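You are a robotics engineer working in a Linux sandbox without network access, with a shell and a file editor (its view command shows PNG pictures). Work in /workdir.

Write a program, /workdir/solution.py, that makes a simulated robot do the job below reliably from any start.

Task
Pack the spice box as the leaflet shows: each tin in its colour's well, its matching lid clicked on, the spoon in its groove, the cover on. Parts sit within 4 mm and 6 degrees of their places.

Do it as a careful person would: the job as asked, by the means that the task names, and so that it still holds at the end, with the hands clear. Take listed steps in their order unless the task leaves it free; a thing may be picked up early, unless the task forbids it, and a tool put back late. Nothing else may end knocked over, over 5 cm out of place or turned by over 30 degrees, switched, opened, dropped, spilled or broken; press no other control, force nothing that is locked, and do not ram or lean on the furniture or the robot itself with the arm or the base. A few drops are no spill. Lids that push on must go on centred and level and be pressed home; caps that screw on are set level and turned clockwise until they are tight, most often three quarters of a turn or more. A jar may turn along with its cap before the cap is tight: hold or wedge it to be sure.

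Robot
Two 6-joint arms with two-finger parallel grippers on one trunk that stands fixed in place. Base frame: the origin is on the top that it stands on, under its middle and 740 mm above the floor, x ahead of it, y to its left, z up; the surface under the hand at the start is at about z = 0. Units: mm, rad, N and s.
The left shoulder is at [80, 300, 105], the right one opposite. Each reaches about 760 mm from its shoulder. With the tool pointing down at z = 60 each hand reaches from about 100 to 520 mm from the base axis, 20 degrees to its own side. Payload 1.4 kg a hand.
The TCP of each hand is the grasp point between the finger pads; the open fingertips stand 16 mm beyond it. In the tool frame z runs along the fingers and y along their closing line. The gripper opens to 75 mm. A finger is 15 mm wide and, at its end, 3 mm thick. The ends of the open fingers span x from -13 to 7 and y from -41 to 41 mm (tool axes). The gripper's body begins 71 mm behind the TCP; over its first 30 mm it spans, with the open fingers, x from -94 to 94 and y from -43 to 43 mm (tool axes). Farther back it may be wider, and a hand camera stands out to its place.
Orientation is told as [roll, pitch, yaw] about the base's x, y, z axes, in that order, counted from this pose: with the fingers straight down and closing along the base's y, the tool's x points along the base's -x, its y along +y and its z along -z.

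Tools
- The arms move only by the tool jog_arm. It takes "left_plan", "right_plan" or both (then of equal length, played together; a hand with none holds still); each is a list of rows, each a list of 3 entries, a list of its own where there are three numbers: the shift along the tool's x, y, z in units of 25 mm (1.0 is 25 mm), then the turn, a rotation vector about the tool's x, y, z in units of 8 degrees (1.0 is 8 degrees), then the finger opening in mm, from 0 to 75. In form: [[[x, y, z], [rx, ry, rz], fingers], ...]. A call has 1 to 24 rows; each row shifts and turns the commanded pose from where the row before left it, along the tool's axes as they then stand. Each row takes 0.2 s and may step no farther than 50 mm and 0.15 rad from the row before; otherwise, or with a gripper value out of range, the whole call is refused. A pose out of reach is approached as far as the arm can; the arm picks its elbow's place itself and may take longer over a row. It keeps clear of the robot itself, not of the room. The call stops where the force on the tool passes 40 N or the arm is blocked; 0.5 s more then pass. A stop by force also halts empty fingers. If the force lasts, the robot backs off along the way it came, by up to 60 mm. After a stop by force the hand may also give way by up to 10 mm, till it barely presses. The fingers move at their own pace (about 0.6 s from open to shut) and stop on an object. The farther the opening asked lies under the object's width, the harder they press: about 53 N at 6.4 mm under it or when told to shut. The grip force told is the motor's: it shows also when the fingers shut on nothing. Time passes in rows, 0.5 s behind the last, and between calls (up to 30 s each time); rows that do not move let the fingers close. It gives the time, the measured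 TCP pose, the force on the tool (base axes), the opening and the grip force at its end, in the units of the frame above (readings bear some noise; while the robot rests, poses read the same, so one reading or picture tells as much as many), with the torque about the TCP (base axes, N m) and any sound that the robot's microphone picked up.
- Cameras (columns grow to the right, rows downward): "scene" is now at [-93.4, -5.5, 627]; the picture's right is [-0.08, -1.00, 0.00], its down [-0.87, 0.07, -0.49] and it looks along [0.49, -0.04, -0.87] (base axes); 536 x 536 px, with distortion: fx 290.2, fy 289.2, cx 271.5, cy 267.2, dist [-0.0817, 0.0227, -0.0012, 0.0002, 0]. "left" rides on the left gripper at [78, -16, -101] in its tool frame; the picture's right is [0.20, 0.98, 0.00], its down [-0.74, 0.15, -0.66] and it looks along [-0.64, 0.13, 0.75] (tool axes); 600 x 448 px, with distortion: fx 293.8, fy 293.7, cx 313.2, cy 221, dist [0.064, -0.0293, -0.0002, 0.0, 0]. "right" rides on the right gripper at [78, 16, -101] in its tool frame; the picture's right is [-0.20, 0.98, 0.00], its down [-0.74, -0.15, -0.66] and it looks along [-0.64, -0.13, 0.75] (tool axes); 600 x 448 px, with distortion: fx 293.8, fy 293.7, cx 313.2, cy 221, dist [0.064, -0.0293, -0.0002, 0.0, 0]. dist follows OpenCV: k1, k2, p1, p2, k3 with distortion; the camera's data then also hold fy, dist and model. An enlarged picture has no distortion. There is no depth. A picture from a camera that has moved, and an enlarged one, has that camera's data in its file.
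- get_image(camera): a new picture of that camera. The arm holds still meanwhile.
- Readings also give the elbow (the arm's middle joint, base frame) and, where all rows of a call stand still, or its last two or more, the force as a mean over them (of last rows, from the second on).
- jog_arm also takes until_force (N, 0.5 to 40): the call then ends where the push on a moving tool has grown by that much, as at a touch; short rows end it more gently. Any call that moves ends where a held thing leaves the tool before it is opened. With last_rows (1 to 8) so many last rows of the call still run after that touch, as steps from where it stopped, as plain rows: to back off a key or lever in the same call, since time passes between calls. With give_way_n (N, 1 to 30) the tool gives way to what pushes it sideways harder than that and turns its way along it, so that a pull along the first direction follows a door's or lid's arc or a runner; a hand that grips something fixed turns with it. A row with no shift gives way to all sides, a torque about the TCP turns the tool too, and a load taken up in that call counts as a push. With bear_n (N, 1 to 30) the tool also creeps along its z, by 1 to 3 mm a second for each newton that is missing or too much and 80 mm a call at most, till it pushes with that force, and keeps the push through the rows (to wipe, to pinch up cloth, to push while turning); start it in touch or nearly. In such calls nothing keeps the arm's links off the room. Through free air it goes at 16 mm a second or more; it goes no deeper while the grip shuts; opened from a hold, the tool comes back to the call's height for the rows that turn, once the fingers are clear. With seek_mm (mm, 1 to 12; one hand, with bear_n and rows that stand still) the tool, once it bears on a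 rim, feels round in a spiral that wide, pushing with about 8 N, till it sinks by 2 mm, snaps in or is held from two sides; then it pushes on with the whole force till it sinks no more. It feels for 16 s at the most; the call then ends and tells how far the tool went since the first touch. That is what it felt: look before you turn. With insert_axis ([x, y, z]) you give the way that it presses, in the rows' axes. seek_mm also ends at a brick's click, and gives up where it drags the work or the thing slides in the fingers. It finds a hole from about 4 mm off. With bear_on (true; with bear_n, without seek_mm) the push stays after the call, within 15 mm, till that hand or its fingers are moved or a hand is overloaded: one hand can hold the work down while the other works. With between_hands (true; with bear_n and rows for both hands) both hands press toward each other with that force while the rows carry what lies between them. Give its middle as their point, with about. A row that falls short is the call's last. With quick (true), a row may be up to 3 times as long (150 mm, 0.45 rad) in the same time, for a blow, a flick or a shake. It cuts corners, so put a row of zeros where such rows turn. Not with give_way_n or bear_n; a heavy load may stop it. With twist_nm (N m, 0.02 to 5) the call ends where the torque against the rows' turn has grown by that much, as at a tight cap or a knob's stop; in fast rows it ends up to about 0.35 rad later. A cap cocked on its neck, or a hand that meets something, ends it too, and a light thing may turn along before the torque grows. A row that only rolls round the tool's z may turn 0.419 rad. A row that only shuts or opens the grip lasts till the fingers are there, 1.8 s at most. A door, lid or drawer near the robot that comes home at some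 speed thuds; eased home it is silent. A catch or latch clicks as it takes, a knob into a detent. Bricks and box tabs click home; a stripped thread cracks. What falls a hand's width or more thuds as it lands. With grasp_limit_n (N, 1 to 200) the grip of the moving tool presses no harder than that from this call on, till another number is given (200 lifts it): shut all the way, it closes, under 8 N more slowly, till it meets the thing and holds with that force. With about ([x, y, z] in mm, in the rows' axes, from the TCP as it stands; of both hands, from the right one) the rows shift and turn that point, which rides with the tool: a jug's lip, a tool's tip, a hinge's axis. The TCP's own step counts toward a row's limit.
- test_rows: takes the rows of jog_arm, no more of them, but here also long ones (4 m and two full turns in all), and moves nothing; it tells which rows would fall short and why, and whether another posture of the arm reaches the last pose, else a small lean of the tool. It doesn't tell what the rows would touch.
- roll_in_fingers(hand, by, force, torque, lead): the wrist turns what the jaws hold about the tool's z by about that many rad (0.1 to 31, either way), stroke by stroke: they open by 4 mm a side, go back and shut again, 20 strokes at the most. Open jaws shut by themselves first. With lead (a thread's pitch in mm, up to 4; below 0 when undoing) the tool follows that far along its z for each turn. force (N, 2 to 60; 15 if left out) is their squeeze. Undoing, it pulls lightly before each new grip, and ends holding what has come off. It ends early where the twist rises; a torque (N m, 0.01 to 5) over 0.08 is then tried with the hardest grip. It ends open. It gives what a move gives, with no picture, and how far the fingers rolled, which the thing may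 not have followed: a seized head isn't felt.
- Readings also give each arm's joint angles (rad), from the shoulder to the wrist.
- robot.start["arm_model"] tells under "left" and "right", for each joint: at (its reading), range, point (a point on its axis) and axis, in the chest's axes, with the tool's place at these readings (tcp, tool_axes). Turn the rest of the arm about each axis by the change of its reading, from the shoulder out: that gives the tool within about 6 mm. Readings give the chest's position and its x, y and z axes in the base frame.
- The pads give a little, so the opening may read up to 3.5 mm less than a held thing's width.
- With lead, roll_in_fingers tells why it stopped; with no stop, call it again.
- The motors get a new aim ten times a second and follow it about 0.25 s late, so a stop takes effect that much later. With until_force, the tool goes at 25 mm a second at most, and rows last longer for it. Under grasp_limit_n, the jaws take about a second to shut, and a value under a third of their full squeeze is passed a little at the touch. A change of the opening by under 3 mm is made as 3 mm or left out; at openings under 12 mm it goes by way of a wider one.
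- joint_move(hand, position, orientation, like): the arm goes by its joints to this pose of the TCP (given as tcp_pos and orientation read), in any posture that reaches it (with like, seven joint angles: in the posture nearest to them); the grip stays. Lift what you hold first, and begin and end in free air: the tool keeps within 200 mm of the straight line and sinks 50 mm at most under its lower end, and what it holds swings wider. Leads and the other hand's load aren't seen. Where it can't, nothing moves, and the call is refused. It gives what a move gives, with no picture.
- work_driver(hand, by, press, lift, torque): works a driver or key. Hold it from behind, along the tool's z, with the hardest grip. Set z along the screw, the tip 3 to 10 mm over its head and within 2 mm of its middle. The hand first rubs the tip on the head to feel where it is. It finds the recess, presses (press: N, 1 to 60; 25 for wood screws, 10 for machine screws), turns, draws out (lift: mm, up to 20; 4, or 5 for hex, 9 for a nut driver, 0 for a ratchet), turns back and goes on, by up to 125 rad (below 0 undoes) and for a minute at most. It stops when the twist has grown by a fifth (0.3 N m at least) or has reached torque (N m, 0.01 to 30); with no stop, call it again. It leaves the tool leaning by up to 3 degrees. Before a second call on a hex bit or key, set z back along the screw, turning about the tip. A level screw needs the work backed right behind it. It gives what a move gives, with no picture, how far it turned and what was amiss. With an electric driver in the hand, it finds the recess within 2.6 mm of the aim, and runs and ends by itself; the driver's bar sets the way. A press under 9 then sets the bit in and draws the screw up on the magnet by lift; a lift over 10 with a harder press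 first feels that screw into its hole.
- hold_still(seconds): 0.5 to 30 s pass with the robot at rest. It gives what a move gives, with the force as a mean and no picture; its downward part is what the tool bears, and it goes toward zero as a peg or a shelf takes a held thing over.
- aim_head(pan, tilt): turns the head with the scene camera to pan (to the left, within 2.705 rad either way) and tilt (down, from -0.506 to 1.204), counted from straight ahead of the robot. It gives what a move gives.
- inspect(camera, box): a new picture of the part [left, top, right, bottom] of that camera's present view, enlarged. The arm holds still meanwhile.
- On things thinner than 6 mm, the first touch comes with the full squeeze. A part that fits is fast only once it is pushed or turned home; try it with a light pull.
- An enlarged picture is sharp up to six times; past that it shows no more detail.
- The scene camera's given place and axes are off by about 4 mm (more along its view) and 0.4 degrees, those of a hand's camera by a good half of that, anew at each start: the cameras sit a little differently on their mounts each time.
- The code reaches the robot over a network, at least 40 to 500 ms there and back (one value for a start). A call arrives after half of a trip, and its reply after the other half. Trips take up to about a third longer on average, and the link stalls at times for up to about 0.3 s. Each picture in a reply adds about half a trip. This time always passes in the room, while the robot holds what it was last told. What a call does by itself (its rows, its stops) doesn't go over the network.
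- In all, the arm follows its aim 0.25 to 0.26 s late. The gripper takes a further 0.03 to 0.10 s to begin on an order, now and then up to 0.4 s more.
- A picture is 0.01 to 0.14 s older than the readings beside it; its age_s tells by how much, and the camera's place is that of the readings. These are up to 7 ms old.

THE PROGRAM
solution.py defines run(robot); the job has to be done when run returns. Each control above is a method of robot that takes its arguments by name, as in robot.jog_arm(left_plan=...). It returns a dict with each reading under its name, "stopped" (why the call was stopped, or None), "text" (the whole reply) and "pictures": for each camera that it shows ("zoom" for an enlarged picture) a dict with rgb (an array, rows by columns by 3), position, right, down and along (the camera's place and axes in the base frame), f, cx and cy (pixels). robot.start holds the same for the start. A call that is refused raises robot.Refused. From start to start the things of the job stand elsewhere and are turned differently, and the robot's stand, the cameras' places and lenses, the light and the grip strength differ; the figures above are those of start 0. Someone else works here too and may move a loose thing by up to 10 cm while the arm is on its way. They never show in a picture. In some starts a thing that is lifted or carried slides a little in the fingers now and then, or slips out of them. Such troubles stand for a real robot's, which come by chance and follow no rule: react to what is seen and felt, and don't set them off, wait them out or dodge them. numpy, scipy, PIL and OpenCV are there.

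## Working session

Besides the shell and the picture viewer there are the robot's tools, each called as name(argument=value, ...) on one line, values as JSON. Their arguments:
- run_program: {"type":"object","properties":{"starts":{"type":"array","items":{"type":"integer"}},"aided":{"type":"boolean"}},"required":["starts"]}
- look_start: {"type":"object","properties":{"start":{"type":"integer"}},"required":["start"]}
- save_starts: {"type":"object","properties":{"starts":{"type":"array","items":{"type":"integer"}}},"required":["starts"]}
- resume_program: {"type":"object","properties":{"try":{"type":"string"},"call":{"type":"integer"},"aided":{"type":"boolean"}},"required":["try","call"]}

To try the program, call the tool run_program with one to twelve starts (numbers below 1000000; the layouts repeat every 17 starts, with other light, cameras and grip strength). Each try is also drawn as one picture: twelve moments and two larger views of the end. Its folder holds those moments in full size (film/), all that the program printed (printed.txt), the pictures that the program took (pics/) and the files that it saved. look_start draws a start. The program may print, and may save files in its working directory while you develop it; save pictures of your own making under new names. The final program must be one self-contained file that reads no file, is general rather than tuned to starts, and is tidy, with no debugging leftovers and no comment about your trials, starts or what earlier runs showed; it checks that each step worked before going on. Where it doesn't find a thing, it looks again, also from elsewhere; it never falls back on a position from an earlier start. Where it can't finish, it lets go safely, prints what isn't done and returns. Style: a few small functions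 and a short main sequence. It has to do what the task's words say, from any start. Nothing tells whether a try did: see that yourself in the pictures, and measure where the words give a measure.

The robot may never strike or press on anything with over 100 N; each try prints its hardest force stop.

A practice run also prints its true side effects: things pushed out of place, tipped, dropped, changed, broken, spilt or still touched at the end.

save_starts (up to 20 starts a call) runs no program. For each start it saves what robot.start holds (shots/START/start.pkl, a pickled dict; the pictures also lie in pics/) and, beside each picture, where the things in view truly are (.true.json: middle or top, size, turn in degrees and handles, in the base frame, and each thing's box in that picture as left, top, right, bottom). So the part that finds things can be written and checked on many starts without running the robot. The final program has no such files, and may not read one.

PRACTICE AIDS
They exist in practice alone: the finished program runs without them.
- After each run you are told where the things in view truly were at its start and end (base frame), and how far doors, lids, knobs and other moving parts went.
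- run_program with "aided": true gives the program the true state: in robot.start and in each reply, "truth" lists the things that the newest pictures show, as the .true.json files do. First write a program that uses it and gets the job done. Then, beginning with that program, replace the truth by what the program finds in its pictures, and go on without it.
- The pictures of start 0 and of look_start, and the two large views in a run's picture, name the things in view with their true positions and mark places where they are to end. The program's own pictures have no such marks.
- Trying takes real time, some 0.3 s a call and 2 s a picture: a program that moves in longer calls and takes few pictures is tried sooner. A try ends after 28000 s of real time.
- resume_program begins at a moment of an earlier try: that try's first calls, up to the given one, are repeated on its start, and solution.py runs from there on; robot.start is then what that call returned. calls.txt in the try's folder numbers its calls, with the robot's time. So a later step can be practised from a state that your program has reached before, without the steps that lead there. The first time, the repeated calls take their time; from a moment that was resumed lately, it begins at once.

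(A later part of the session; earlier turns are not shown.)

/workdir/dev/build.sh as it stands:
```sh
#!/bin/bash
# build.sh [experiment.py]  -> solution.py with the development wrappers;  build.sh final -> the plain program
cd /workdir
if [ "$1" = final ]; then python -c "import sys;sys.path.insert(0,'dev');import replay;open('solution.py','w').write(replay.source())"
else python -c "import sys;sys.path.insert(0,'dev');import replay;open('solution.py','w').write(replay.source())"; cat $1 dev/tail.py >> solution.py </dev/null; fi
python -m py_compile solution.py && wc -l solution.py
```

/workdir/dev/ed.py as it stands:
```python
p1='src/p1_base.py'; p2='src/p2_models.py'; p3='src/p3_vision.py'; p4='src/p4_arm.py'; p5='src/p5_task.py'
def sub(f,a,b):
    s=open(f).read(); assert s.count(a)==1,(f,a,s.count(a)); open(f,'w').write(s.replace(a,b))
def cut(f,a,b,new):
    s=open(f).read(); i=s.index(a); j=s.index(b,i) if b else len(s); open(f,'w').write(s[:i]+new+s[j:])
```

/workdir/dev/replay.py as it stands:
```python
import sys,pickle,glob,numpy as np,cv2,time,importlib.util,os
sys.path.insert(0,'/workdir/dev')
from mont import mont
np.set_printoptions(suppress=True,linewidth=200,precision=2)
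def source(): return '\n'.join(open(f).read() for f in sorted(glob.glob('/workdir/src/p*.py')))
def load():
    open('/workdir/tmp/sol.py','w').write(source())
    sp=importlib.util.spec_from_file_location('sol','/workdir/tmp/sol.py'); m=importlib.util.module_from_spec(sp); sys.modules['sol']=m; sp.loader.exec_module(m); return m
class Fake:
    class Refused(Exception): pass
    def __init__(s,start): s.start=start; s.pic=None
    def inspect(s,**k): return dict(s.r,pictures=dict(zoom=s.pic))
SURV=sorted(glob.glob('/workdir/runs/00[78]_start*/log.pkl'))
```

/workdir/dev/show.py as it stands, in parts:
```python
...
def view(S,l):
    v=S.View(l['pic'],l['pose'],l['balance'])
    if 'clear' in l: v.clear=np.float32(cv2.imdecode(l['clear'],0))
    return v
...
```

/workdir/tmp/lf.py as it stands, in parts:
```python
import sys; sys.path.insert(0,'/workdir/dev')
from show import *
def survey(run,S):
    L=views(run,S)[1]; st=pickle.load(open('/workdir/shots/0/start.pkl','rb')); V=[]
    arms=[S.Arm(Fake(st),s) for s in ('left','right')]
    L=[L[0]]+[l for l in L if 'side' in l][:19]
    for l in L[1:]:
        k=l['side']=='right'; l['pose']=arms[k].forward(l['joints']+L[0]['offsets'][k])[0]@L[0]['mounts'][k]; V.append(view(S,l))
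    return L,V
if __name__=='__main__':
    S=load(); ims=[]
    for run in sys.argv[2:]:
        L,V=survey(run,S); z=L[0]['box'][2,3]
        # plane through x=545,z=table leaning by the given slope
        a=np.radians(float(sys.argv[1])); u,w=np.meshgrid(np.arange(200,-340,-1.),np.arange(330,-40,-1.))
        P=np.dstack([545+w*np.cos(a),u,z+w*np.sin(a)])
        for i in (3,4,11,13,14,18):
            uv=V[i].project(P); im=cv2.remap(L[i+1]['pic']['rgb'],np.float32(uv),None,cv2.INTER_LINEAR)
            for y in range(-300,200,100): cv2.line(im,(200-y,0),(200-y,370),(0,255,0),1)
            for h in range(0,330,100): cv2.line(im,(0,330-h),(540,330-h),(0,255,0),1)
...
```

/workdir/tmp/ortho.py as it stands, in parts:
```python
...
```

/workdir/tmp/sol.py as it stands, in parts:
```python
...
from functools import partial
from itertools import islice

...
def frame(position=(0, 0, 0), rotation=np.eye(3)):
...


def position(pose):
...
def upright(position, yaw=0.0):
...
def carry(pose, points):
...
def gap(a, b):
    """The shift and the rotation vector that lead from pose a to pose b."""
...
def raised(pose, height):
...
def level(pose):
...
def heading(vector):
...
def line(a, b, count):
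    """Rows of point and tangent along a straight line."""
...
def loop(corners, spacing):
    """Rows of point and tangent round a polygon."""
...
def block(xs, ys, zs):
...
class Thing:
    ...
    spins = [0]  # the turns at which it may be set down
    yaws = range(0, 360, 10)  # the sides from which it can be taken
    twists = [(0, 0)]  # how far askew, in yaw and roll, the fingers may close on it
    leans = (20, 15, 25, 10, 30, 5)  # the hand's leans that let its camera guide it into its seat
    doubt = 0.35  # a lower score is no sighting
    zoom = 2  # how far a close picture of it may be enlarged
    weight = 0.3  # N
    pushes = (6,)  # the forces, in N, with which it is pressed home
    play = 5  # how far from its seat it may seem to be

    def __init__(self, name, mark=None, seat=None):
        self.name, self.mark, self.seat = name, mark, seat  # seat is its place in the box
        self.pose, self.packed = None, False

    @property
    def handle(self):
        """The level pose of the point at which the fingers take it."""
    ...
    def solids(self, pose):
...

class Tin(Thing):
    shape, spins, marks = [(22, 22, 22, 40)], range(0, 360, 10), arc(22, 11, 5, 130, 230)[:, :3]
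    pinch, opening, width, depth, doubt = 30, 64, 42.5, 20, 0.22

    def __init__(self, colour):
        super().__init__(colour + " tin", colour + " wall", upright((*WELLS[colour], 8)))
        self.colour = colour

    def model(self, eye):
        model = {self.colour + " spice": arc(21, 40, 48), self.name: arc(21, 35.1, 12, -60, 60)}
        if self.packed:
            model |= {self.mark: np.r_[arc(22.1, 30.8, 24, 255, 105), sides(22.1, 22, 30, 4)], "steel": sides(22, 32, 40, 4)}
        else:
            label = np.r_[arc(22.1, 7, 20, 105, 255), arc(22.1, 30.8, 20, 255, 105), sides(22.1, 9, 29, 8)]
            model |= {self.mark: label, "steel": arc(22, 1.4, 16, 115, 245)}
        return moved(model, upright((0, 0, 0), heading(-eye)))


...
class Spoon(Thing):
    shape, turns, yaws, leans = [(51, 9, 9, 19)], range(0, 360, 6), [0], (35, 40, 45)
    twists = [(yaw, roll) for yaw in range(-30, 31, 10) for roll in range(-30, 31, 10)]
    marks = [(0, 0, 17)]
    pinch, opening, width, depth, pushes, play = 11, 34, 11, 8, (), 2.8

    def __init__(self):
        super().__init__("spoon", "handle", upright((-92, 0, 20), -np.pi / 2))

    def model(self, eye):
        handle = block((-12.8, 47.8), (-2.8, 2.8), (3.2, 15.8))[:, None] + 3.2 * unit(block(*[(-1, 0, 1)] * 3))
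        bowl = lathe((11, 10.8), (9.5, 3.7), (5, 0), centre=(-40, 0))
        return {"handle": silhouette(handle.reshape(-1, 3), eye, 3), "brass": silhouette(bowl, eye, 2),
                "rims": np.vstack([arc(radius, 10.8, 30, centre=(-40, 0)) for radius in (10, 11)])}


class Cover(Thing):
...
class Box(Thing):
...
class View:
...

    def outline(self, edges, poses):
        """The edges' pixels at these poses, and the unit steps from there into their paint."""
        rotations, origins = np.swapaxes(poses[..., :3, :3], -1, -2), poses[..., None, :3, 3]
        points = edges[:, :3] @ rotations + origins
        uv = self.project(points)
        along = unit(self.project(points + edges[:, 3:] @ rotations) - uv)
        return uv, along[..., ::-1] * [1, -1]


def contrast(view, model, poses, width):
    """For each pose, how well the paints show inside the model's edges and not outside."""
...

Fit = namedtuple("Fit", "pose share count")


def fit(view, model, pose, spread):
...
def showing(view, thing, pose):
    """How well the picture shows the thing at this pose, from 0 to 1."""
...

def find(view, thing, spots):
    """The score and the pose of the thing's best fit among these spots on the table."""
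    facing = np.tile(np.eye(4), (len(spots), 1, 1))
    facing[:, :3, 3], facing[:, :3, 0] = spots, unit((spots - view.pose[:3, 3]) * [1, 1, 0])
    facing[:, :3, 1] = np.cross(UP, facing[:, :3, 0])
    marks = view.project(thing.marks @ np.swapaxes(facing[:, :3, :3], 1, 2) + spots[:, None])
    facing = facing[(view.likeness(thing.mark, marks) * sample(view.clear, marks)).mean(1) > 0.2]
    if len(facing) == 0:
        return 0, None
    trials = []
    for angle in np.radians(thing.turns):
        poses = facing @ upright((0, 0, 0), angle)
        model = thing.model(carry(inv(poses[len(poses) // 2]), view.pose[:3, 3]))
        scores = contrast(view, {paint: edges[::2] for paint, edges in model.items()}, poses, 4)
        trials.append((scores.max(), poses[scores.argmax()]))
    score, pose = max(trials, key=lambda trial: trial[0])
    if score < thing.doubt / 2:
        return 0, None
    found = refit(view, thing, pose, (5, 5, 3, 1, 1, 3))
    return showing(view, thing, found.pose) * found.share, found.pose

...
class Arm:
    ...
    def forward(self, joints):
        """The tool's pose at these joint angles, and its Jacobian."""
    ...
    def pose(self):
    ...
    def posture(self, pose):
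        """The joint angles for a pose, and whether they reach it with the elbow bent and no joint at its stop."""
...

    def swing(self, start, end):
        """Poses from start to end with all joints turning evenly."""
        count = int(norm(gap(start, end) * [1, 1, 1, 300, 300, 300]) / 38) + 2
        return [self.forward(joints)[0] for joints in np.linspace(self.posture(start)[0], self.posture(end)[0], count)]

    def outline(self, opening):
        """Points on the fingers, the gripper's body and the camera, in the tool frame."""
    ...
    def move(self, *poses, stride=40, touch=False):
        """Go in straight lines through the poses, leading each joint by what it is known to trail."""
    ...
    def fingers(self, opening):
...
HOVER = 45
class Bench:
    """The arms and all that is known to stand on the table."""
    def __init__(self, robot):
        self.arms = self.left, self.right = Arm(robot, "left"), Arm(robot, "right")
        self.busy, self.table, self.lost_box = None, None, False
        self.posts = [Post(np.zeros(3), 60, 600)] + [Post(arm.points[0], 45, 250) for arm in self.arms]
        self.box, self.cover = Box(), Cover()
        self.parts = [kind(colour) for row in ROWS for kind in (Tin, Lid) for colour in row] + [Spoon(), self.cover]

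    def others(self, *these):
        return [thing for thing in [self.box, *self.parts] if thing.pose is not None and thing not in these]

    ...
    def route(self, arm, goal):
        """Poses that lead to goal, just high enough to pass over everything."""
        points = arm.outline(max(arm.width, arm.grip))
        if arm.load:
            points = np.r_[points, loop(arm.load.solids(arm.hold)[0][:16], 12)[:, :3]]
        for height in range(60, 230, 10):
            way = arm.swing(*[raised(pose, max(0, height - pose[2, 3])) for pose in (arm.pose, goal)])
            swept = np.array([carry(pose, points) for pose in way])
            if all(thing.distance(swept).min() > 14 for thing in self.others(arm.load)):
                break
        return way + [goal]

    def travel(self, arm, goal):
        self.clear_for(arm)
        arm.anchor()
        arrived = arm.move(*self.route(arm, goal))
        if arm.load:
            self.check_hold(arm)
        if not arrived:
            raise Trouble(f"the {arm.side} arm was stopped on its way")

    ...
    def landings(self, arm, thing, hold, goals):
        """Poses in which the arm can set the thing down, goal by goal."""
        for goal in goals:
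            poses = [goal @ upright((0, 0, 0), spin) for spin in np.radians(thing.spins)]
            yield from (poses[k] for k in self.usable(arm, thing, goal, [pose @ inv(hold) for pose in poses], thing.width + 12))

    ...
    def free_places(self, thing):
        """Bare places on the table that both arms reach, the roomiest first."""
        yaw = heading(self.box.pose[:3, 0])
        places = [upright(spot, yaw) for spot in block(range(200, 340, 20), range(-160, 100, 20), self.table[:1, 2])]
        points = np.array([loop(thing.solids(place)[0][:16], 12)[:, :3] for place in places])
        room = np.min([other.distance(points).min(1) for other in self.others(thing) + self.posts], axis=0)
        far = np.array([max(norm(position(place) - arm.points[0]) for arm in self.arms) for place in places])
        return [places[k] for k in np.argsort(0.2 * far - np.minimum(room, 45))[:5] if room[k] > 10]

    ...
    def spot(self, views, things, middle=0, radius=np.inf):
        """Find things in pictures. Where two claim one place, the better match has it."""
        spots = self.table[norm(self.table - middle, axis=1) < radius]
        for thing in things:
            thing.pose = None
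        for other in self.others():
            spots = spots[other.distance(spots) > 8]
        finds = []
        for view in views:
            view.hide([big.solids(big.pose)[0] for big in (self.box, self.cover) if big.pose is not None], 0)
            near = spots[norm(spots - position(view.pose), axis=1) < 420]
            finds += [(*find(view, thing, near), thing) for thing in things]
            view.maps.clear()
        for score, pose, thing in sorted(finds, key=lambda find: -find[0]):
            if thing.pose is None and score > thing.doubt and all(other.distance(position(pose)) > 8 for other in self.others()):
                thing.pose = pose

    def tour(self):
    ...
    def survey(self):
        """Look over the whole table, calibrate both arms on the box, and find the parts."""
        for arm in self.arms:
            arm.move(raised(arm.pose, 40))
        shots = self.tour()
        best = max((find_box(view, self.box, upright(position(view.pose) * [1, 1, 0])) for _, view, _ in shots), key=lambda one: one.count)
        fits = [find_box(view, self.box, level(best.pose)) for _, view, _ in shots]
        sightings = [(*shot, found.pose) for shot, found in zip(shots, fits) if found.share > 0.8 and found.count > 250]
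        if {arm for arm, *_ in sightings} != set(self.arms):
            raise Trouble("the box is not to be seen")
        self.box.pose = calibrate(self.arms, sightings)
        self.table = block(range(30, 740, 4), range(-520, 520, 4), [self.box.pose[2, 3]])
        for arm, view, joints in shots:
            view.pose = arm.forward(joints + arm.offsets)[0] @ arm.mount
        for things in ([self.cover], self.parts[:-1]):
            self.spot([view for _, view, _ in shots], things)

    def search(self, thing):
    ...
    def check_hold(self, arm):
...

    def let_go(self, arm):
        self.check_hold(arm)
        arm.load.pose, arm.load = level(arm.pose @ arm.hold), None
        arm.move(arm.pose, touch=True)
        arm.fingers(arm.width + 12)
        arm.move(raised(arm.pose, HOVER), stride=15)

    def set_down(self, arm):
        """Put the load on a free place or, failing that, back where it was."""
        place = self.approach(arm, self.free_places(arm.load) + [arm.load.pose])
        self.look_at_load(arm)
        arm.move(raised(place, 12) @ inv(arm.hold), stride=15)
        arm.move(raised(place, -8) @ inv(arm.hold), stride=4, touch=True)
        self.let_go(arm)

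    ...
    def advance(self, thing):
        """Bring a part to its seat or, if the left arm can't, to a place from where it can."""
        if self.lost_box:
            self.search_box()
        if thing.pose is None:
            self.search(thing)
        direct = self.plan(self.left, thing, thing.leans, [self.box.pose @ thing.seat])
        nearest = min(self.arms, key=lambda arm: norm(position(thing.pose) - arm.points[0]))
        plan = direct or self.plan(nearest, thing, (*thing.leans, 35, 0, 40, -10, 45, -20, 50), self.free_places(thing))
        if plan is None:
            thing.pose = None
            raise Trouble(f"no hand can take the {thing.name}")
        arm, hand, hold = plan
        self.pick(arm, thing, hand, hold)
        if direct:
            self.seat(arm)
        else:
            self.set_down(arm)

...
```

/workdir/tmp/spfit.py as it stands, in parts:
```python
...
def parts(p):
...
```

View /workdir/tmp/a.png

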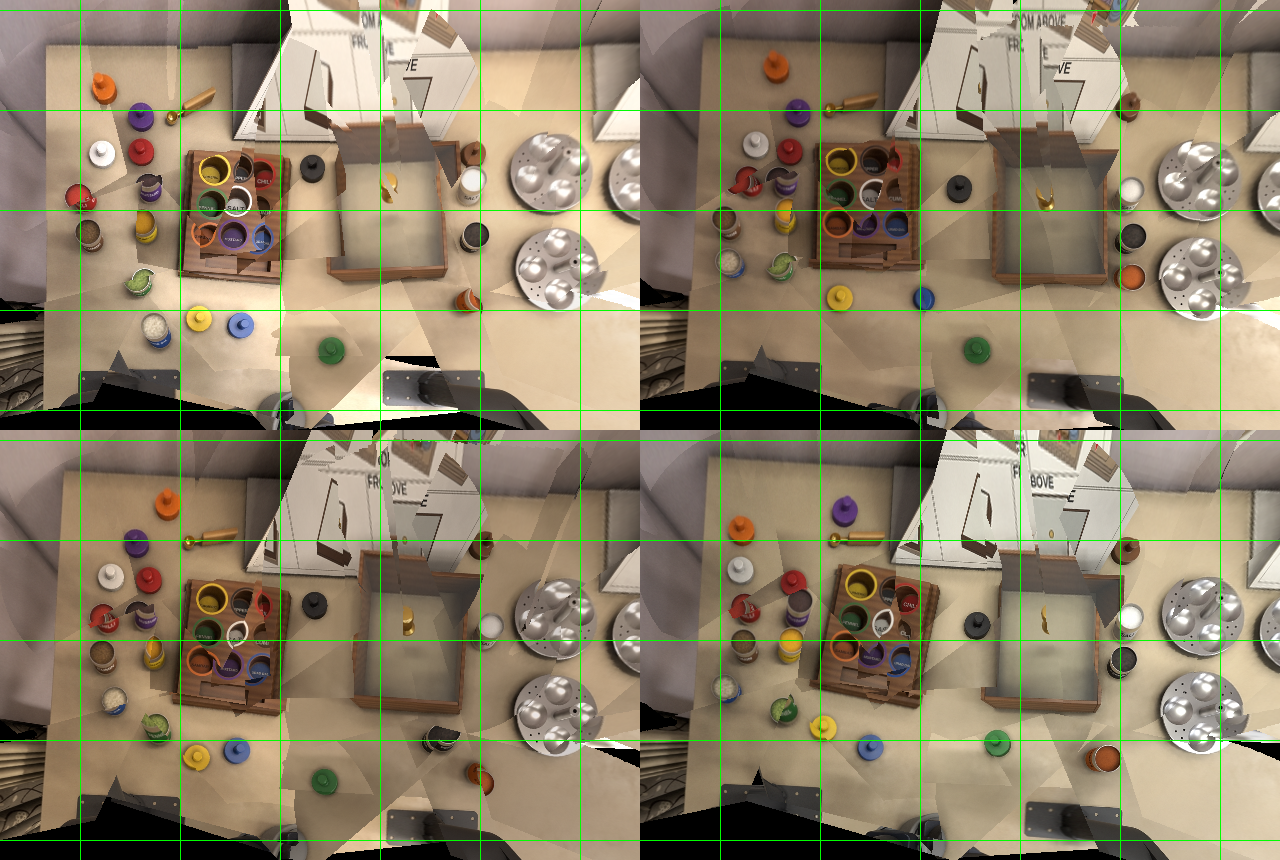

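```bash
cd /workdir && grep -v test_rows runs/020_start104/out.txt | awk '$1>930 && $1<1090' | grep -E "fit|spot|TROUBLE|pick left" | tr -s ' ' | cut -c1-150 | head -16; python dev/show.py 020_start104 t947 t1030 t1100 t1366
```

```text
 930.8 #801 spot spoon[622 282 -5]
 936.2 #803 pick left spoon [618.5 290.1 15. ] yaw -93 lean 40 roll 19
 941.0 #805 fit look_at spoon v255 0.88/170 sc0.62 d [-5.7 -2. 4.6] [-0.3 -3.5 1.1] at [615.9 280. -0.9]
 942.5 #807 fit look_at spoon v256 0.88/166 sc0.62 d [ 2.7 -1.7 -2.4] [0.2 0.6 0.1] at [618.6 278.4 -3.2]
 944.0 #809 fit look_at spoon v257 0.94/164 sc0.45 d [ 0.4 0.8 -0.2] [0.1 0.3 0.3] at [619. 279.2 -3.4]
 947.4 #813 fit look_at_load spoon v258 0.73/110 sc0.47 d [0.8 0.2 2.9] [5.7 1. 1.6] at [624.1 278.2 19.8]
 949.9 #815 TROUBLE the spoon is not in the fingers
1008.2 #855 spot spoon[638 274 -9]
1012.9 #857 pick left spoon [632.7 280. 12.4] yaw -44 lean 37 roll -1
1016.9 #859 fit look_at spoon v278 0.31/57 sc0.12 d [ 4.8 -8.9 -5.5] [ 1.5 -0.1 5.8] at [643.3 265.1 -14.5]
1016.9 #860 spot spoonNone
1016.9 #860 TROUBLE the spoon is not where it was
1076.6 #899 spot spoon[638 274 -8]
1081.5 #901 pick left spoon [632.2 279.4 12.9] yaw -44 lean 37 roll -0
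1085.4 #903 fit look_at spoon v299 0.26/49 sc0.16 d [ 1.5 -9. 3.1] [-0. 0.4 5.1] at [639.6 264.7 -5.4]
1085.4 #904 spot spoonNone
```

View /workdir/tmp/a.png

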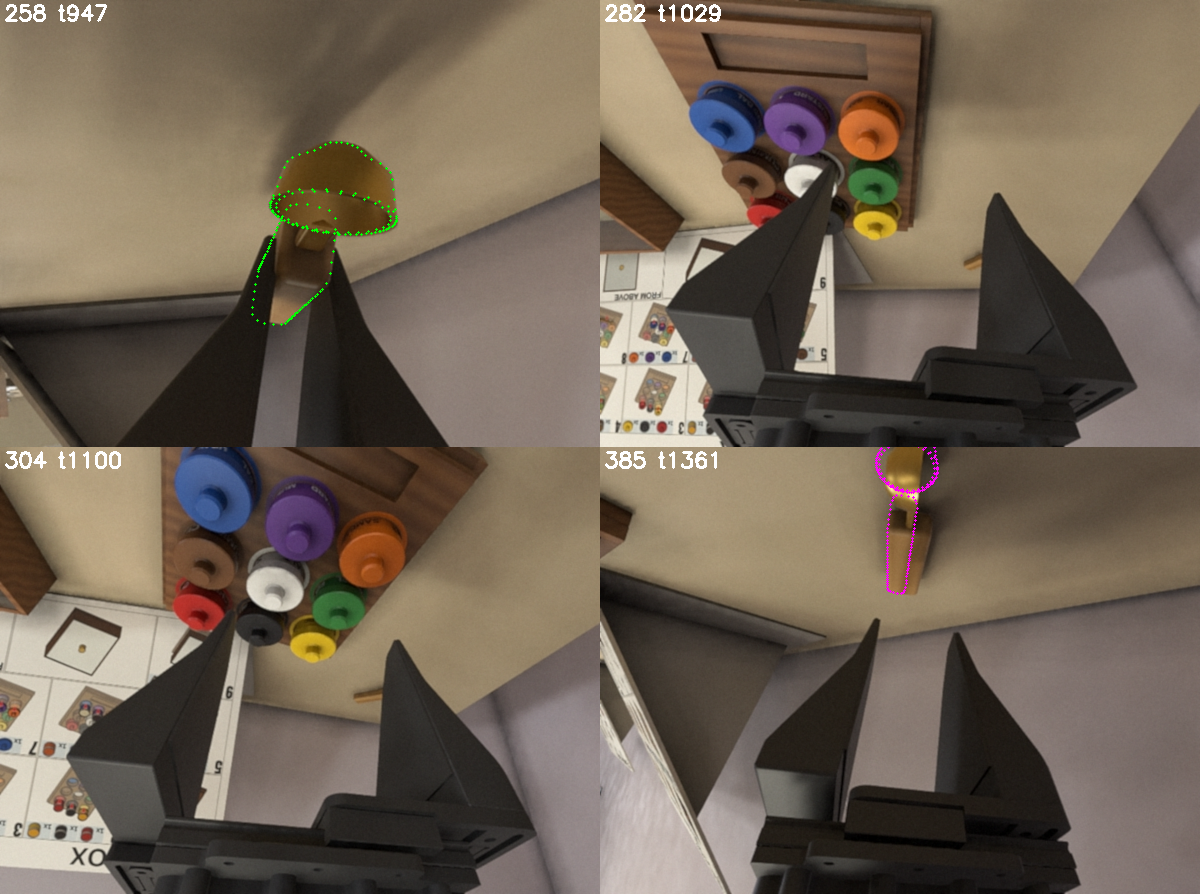

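```bash
cd /workdir && for r in 100 101 102 103 104 105; do echo == $r; grep -v test_rows runs/020_start$r/out.txt | awk '/not lie in its seat|spoon is not in the/{exit} {print}' | grep -B2 "TROUBLE.*not where" | grep -E "fit look_at|spot" | tr -s ' ' | sed 's/d \[.*\] at/at/' | cut -c1-110 | paste - -; done
```

```text
== 100
 293.1 #237 fit look_at white tin v80 0.09/12 sc0.08 at [ 420.9 -375.7 -0.1]	 293.1 #238 spot white tinNone
== 101
 412.2 #353 fit look_at white lid v113 0.65/66 sc-0.05 at [298.3 382.2 7.4]	 412.2 #354 spot white lidNone
 702.2 #607 fit look_at purple lid v205 0.36/37 sc0.05 at [590.1 245. -17.5]	 702.2 #608 spot purple lid[591 266 -10]
 799.9 #693 fit look_at spoon v230 0.03/6 sc-0.01 at [624.4 145.4 -15.7]	 799.9 #694 spot spoonNone
== 102
 115.0 #70 fit look_at black tin v29 0.07/9 sc-0.00 at [ 193.8 -320.3 -7.2]	 115.0 #71 spot black tinNone
 817.9 #722 fit look_at orange lid v241 0.08/8 sc-0.00 at [671.2 230.6 -15.5]	 817.9 #723 spot orange lidNone
 881.5 #768 fit look_at orange lid v263 0.74/75 sc0.16 at [675.9 251.3 -9.3]	 881.5 #769 spot orange lidNone
 989.4 #856 fit look_at spoon v296 0.00/0 sc-0.00 at [599.5 147.6 -14.4]	 989.4 #857 spot spoonNone
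== 103
 823.8 #673 fit look_at spoon v215 0.35/65 sc0.23 at [578. 172.9 -7.3]	 823.8 #674 spot spoon[581 156 -4]
== 104
 724.5 #642 fit look_at purple lid v192 0.34/35 sc-0.00 at [659.7 158.6 -8.2]	 724.5 #643 spot purple lidNone
 872.5 #761 fit look_at spoon v234 0.04/8 sc-0.00 at [599.5 136.4 -7.5]	 872.5 #762 spot spoonNone
== 105
 799.7 #531 fit look_at purple tin v183 0.00/0 sc0.00 at [434.2 292.9 -8.5]	 799.7 #532 spot purple tin[413 365 -5]
```

```bash
cd /workdir && for r in 100 101 102 103 104 105; do echo == $r; grep -v test_rows runs/020_start$r/out.txt | awk '/not lie in its seat|spoon is not in the/{exit} {print}' | grep -E "spot" | tr -s ' ' | awk 'NR>2' | grep -v None| cut -c1-60 | paste -s; done; grep -h -m2 spot runs/020_start10{0,1,2,4}/out.txt | grep -o -E "(white tin|white lid|purple lid|orange lid|spoon|black tin)(\[[^]]*\]|None)" | paste - - - - - - | tr -s ' '; python dev/show.py 020_start101 113 230 020_start102 241 263 296 020_start104 234
```

```text
== 100
 351.0 #278 spot white tin[ 373 -367 0]
== 101
 467.0 #393 spot white lid[528 330 -8]	 574.8 #484 spot blue tin[287 378 -7]	 702.2 #608 spot purple lid[591 266 -10]	 854.8 #733 spot spoon[626 221 -25]
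== 102
 170.7 #111 spot black tin[ 181 -250 -6]	 302.2 #230 spot yellow tin[363 241 -10]	 415.0 #336 spot black lid[477 -53 -14]	 872.2 #762 spot orange lid[684 257 -19]	 935.9 #808 spot orange lid[683 257 -18]	1043.4 #896 spot spoon[614 262 -24]
== 103
 715.6 #581 spot purple lid[700 254 -9]	 823.8 #674 spot spoon[581 156 -4]	 940.5 #767 spot cover[ 259 -142 3]
== 104
 664.5 #590 spot orange tin[241 -14 -4]	 782.7 #682 spot purple lid[670 248 -10]	 930.8 #801 spot spoon[622 282 -5]
== 105
 230.9 #123 spot black tin[216 -3 -1]	 485.7 #306 spot brown tin[356 337 -9]	 799.7 #532 spot purple tin[413 365 -5]
black tin[ 337 -380 -5]	white tin[ 429 -374 0]	white lid[510 358 -6]	purple lid[587 279 -8]	orange lid[645 355 -10]	spoon[601 188 -9]
black tin[ 334 -409 -5]	white tin[ 411 -405 -2]	white lid[295 381 0]	purple lid[601 241 -14]	orange lid[696 291 -18]	spoon[613 140 -16]
black tin[ 197 -320 -4]	white tin[ 400 -404 -5]	white lid[524 339 -11]	purple lid[598 290 -16]	orange lid[678 221 -17]	spoon[601 147 -14]
black tin[ 344 -394 -2]	white tin[ 412 -417 0]	white lid[537 359 -5]	purple lid[663 150 -12]	orange lid[623 359 -11]	spoon[597 135 -8]
```

View /workdir/tmp/a.png

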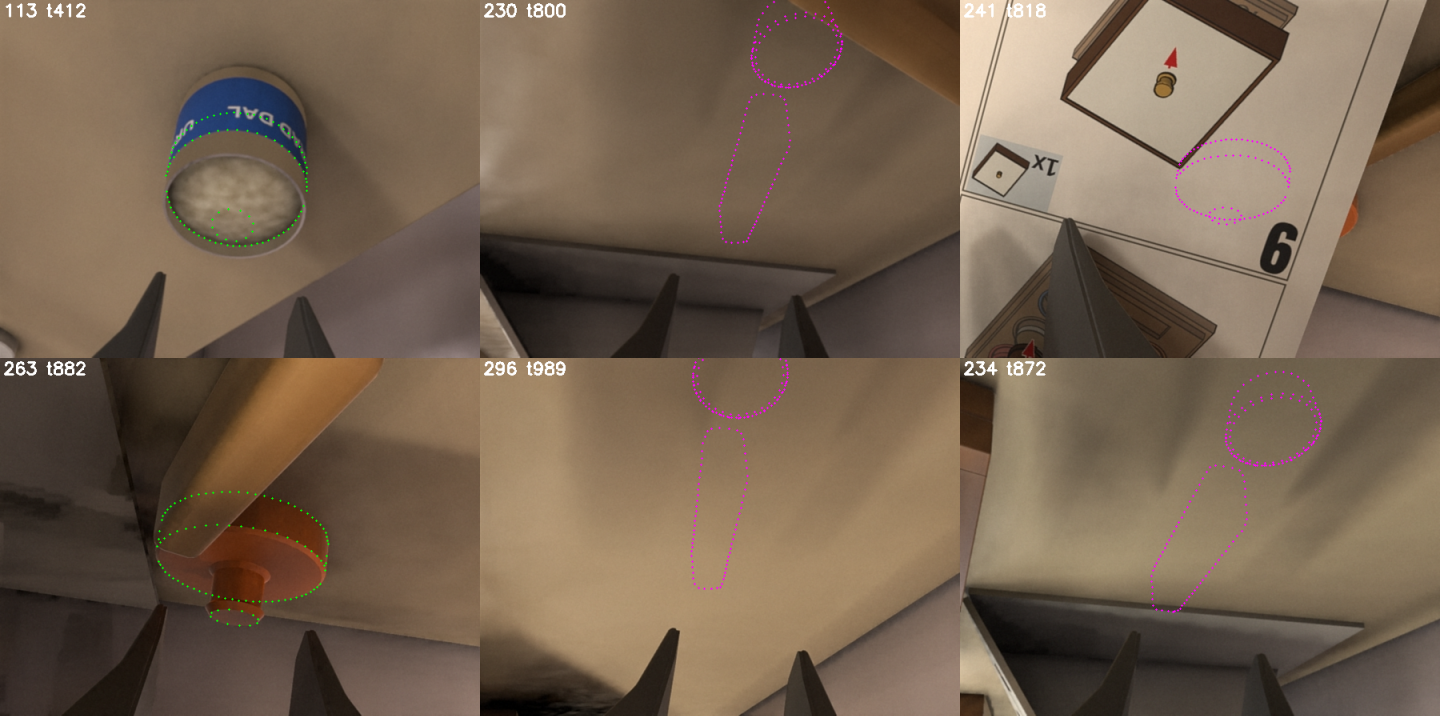

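```bash
cd /workdir && python - <<'E'
import sys; sys.path.insert(0,'dev')
from ed import *
sub(p2,'''class Tin(Thing):''','''class Leaflet(Thing):
    """The leaflet leans back on its stand, before the wall. Its origin is its lower left corner."""

    slope, span = np.array([0.47, 0, 0.88]), np.array([0, -422, 0])

    def model(self, eye):
        edge = 160 * self.slope
        return {"white": np.r_[line(edge, (0, 0, 0), 16), line((0, 0, 0), self.span, 24), line(self.span, self.span + edge, 16)]}

    def distance(self, points):
        x, y, z = np.moveaxis(carry(inv(self.pose), points), -1, 0)
        board = np.max([z * self.slope[0] - x * self.slope[2], y, self.span[1] - y], axis=0)
        return np.minimum(board, 200 - x) - 8


class Tin(Thing):''')
sub(p3,'''def find(view, thing, spots):''','''def find_leaflet(views, leaflet, spots):
    """The pose, on or near one of these spots, at which all pictures together show the leaflet best."""
    poses = np.array([upright(spot) for spot in spots])
    for width, steps in ((10, block(*[range(-12, 13, 3)] * 2, np.arange(-0.08, 0.09, 0.02))), (4, np.zeros((1, 3)))):
        best = poses[np.argmax(sum(contrast(view, leaflet.model(None), poses, width) for view in views))]
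        poses = np.array([best @ upright((x, y, 0), yaw) for x, y, yaw in steps])
    return best


def find(view, thing, spots):''')
E
cat > tmp/lf3.py <<'E'
import sys; sys.path.insert(0,'/workdir/tmp')
from lf import *
S=load()
for run in sys.argv[1:]:
    L,V=survey(run,S); b=L[0]['box']; t=time.time()
    P=S.find_leaflet(V,S.Leaflet('leaflet'),S.block(range(300,740,12),range(-300,520,12),[b[2,3]])); print(run,P[:3,3],np.degrees(S.heading(P[:3,0])).round(1),round(time.time()-t,1), sum(S.contrast(v,S.Leaflet('').model(None),P[None],4) for v in V))
E
python tmp/lf3.py 020_start10{0,1,2,3,4,5} 017_start{17,20,31} 016_start28
python - <<'E'
import sys; sys.path.insert(0,'/workdir/tmp')
from lf import *
S=load(); L,V=survey('020_start101',S)
for l,v in zip(L[1:],V):
    for f in l['fits']:
        if f['name'] in('white lid','blue tin'):
            v.clear=np.float32(cv2.imdecode(f['clear'],0)); th=(S.Lid if 'lid' in f['name'] else S.Tin)(f['name'].split()[0]); print(f['name'],f['pose'][:3,3],round(f['share'],2),f['count'],round(S.showing(v,th,f['pose']),2))
E
```

```text
020_start100 [543.    93.    -2.41] 0.0 0.8 [3.64]
020_start101 [549.    72.    -4.36] -2.3 0.8 [4.27]
020_start102 [540.    72.    -6.31] -3.4 0.8 [3.79]
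020_start103 [543.    96.    -1.72] 0.0 0.7 [3.64]
020_start104 [555.    63.    -2.27] -3.4 0.8 [3.53]
020_start105 [534.    84.    -1.39] 2.3 0.7 [3.54]
017_start17 [540.   72.   -2.8] -2.3 0.7 [3.67]
017_start20 [540.    84.    -2.31] 1.1 0.7 [3.64]
017_start31 [546.    84.    -5.23] -1.1 0.7 [3.88]
016_start28 [546.    87.    -3.68] -1.1 0.7 [3.23]
white lid [527.99 329.66  -8.94] 0.88 90 0.39
white lid [526.57 329.56  -7.22] 0.86 88 0.43
white lid [528.42 328.74  -7.79] 0.92 94 0.4
white lid [294.54 380.76   0.47] 0.81 83 0.47
white lid [ 408.65 -451.65   -3.27] 0.83 52 0.37
white lid [ 438.62 -424.52   -8.65] 0.81 83 0.35
```

```bash
cd /workdir && python - <<'E'
import sys; sys.path.insert(0,'dev')
from ed import *
sub(p5,'''        for score, pose, thing in sorted(finds, key=lambda find: -find[0]):
            if thing.pose is None and score > thing.doubt and all(other.distance(position(pose)) > 8 for other in self.others()):
                thing.pose = pose
''','''        finds = [one for one in finds if one.score > one.thing.doubt / 2]

        def support(one):
            agreeing = [other for other in finds if other.thing is one.thing and norm(position(other.pose - one.pose)) < 15]
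            return sum(other.score for other in agreeing) / one.thing.doubt, one.score

        for one in sorted(finds, key=support, reverse=True):
            free = all(other.distance(position(one.pose)) > 8 for other in self.others())
            if one.thing.pose is None and support(one)[0] > 1 and free:
                one.thing.pose = one.pose
''')
sub(p5,"finds += [(*find(view, thing, near), thing) for thing in things]","finds += [Find(thing, *find(view, thing, near)) for thing in things]")
sub(p3,'''Fit = namedtuple("Fit", "pose share count")
''','''Fit = namedtuple("Fit", "pose share count")
Find = namedtuple("Find", "thing score pose")
''')
sub(p5,'self.box, self.cover = Box(), Cover()','self.box, self.cover, self.leaflet = Box(), Cover(), Leaflet("leaflet")')
sub(p5,'for thing in [self.box, *self.parts] if','for thing in [self.leaflet, self.box, *self.parts] if')
sub(p5,'''        for things in ([self.cover], self.parts[:-1]):
            self.spot([view for _, view, _ in shots], things)
''','''        views = [view for _, view, _ in shots]
        self.leaflet.pose = find_leaflet(views, self.leaflet, block(range(300, 740, 12), range(-300, 520, 12), self.table[:1, 2]))
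        for things in ([self.cover], self.parts[:-1]):
            self.spot(views, things)
''')
cut(p5,'''        """Poses that lead to goal, just high''','''    def travel''','''        """Poses that lead to goal, just high enough to pass over everything, with the arm drawn in if need be."""
        points = arm.outline(max(arm.width, arm.grip))
        if arm.load:
            points = np.r_[points, loop(arm.load.solids(arm.hold)[0][:16], 12)[:, :3]]
        best, most = None, -np.inf
        for height, reach in product(range(60, 230, 10), (np.inf, 400)):
            start, end = (raised(pose, max(0, height - pose[2, 3])) for pose in (arm.pose, goal))
            way = arm.swing(start, *[arm.drawn_in(pose, reach) for pose in (start, end) if arm.radius(pose) > reach], end)
            swept = np.array([carry(pose, points) for pose in way])
            room = min([15] + [thing.distance(swept).min() for thing in self.others(arm.load)])
            if room > most + 1:
                best, most = way, room
            if most > 14:
                break
        return best + [goal]

''')
sub(p1,"from itertools import islice","from itertools import islice, product")
cut(p4,'''    def swing(self, start, end):''','''    def outline''','''    def radius(self, pose):
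        return norm((position(pose) - self.points[0])[:2])

    def drawn_in(self, pose, radius):
        return frame((self.points[0] - position(pose)) * [1, 1, 0] * (1 - radius / self.radius(pose))) @ pose

    def swing(self, *poses):
        """Poses that lead from each of these to the next with all joints turning evenly."""
        way = [poses[0]]
        for start, end in zip(poses, poses[1:]):
            count = int(norm(gap(start, end) * [1, 1, 1, 300, 300, 300]) / 38) + 2
            way += [self.forward(joints)[0] for joints in np.linspace(self.posture(start)[0], self.posture(end)[0], count)[1:]]
        return way

''')
sub(p5,"far = np.array([max(norm(position(place) - arm.points[0]) for arm in self.arms) for place in places])","far = np.array([max(arm.radius(place) for arm in self.arms) for place in places])")
sub(p5,"key=lambda arm: norm(position(thing.pose) - arm.points[0]))","key=lambda arm: arm.radius(thing.pose))")
# release
sub(p2,'''    play = 5 ''','''    slack = 12  # how far the fingers open to let it go
    play = 5 ''')
sub(p2,"pinch, opening, width, depth, pushes, play = 11, 34, 11, 8, (), 2.8","pinch, opening, width, depth, pushes, slack, play = 13.5, 34, 11, 8, (), 6, 2.8")
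sub(p5,"thing.width + 12))","thing.width + thing.slack))")
cut(p5,'''    def let_go(self, arm):''','''    def set_down''','''    def let_go(self, arm):
        self.check_hold(arm)
        thing, arm.load = arm.load, None
        thing.pose = level(arm.pose @ arm.hold)
        arm.move(arm.pose, touch=True)
        arm.fingers(arm.width + thing.slack)
        if arm.width < arm.grip - 2:  # wedged against the box, which would come along
            arm.fingers(arm.width - 3)
        arm.move(raised(arm.pose, HOVER), stride=15)

''')
E
cat > tmp/sv3.py <<'E'
import sys; sys.path.insert(0,'/workdir/tmp')
from lf import *
S=load(); st=pickle.load(open('/workdir/shots/0/start.pkl','rb'))
for run in sys.argv[1:]:
    L,V=survey(run,S); B=S.Bench(Fake(st)); B.box.pose=L[0]['box']; B.table=S.block(range(30,740,4),range(-520,520,4),[B.box.pose[2,3]]); t=time.time()
    B.leaflet.pose=S.find_leaflet(V,B.leaflet,S.block(range(300,740,12),range(-300,520,12),B.table[:1,2])); F=[]; f0=S.Find
    S.Find=lambda *a:F.append(f0(*a)) or F[-1]
    B.spot(V,[B.cover]); B.spot(V,B.parts[:-1]); S.Find=f0; out=[]
    for p in B.parts:
        o=L[0]['found'][p.name]; fs=[f for f in F if f.thing is p and f.score>p.doubt/2]
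        sup=lambda P:sum(f.score for f in fs if np.linalg.norm((f.pose-P)[:3,3])<15)/p.doubt
        if p.pose is None: out.append(f'{p.name} NONE'); continue
        riv=max([0]+[sup(f.pose) for f in fs if np.linalg.norm((f.pose-p.pose)[:3,3])>30])
        if o is None or np.linalg.norm((o-p.pose)[:3,3])>15: out.append(f'{p.name} now {p.pose[:2,3].round()}')
        if sup(p.pose)<2 or riv>.5*sup(p.pose): out.append(f'{p.name} {sup(p.pose):.1f}/{riv:.1f}')
    print(run,round(time.time()-t),'; '.join(out),flush=True)
E
(python tmp/sv3.py 020_start10{0,1,2} 017_start{17,20} > tmp/o1.txt &  python tmp/sv3.py 020_start10{3,4,5} 017_start31 016_start28 > tmp/o2.txt; wait; cat tmp/o1.txt tmp/o2.txt)
```

```text
020_start100 75 blue tin 1.3/0.8; orange lid 2.2/1.5
020_start101 70 yellow lid 3.1/1.7; brown lid 2.1/2.0; white lid now [529. 329.]; blue tin now [287. 373.]
020_start102 60 yellow lid 3.9/2.0; brown lid 1.6/2.5; orange tin 5.6/3.0
017_start17 70 brown lid 1.5/2.7; cover 1.4/0.0
017_start20 59 yellow lid 3.9/2.0
020_start103 68 orange tin 5.4/4.2
020_start104 68 brown lid 2.1/1.5; blue tin 1.5/0.0; orange tin 5.6/3.2
020_start105 58 
017_start31 65 brown lid 3.7/1.9
016_start28 69 brown lid 3.9/2.4
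```

```bash
cd /workdir
dev/build.sh
```

```text
1177 solution.py
```

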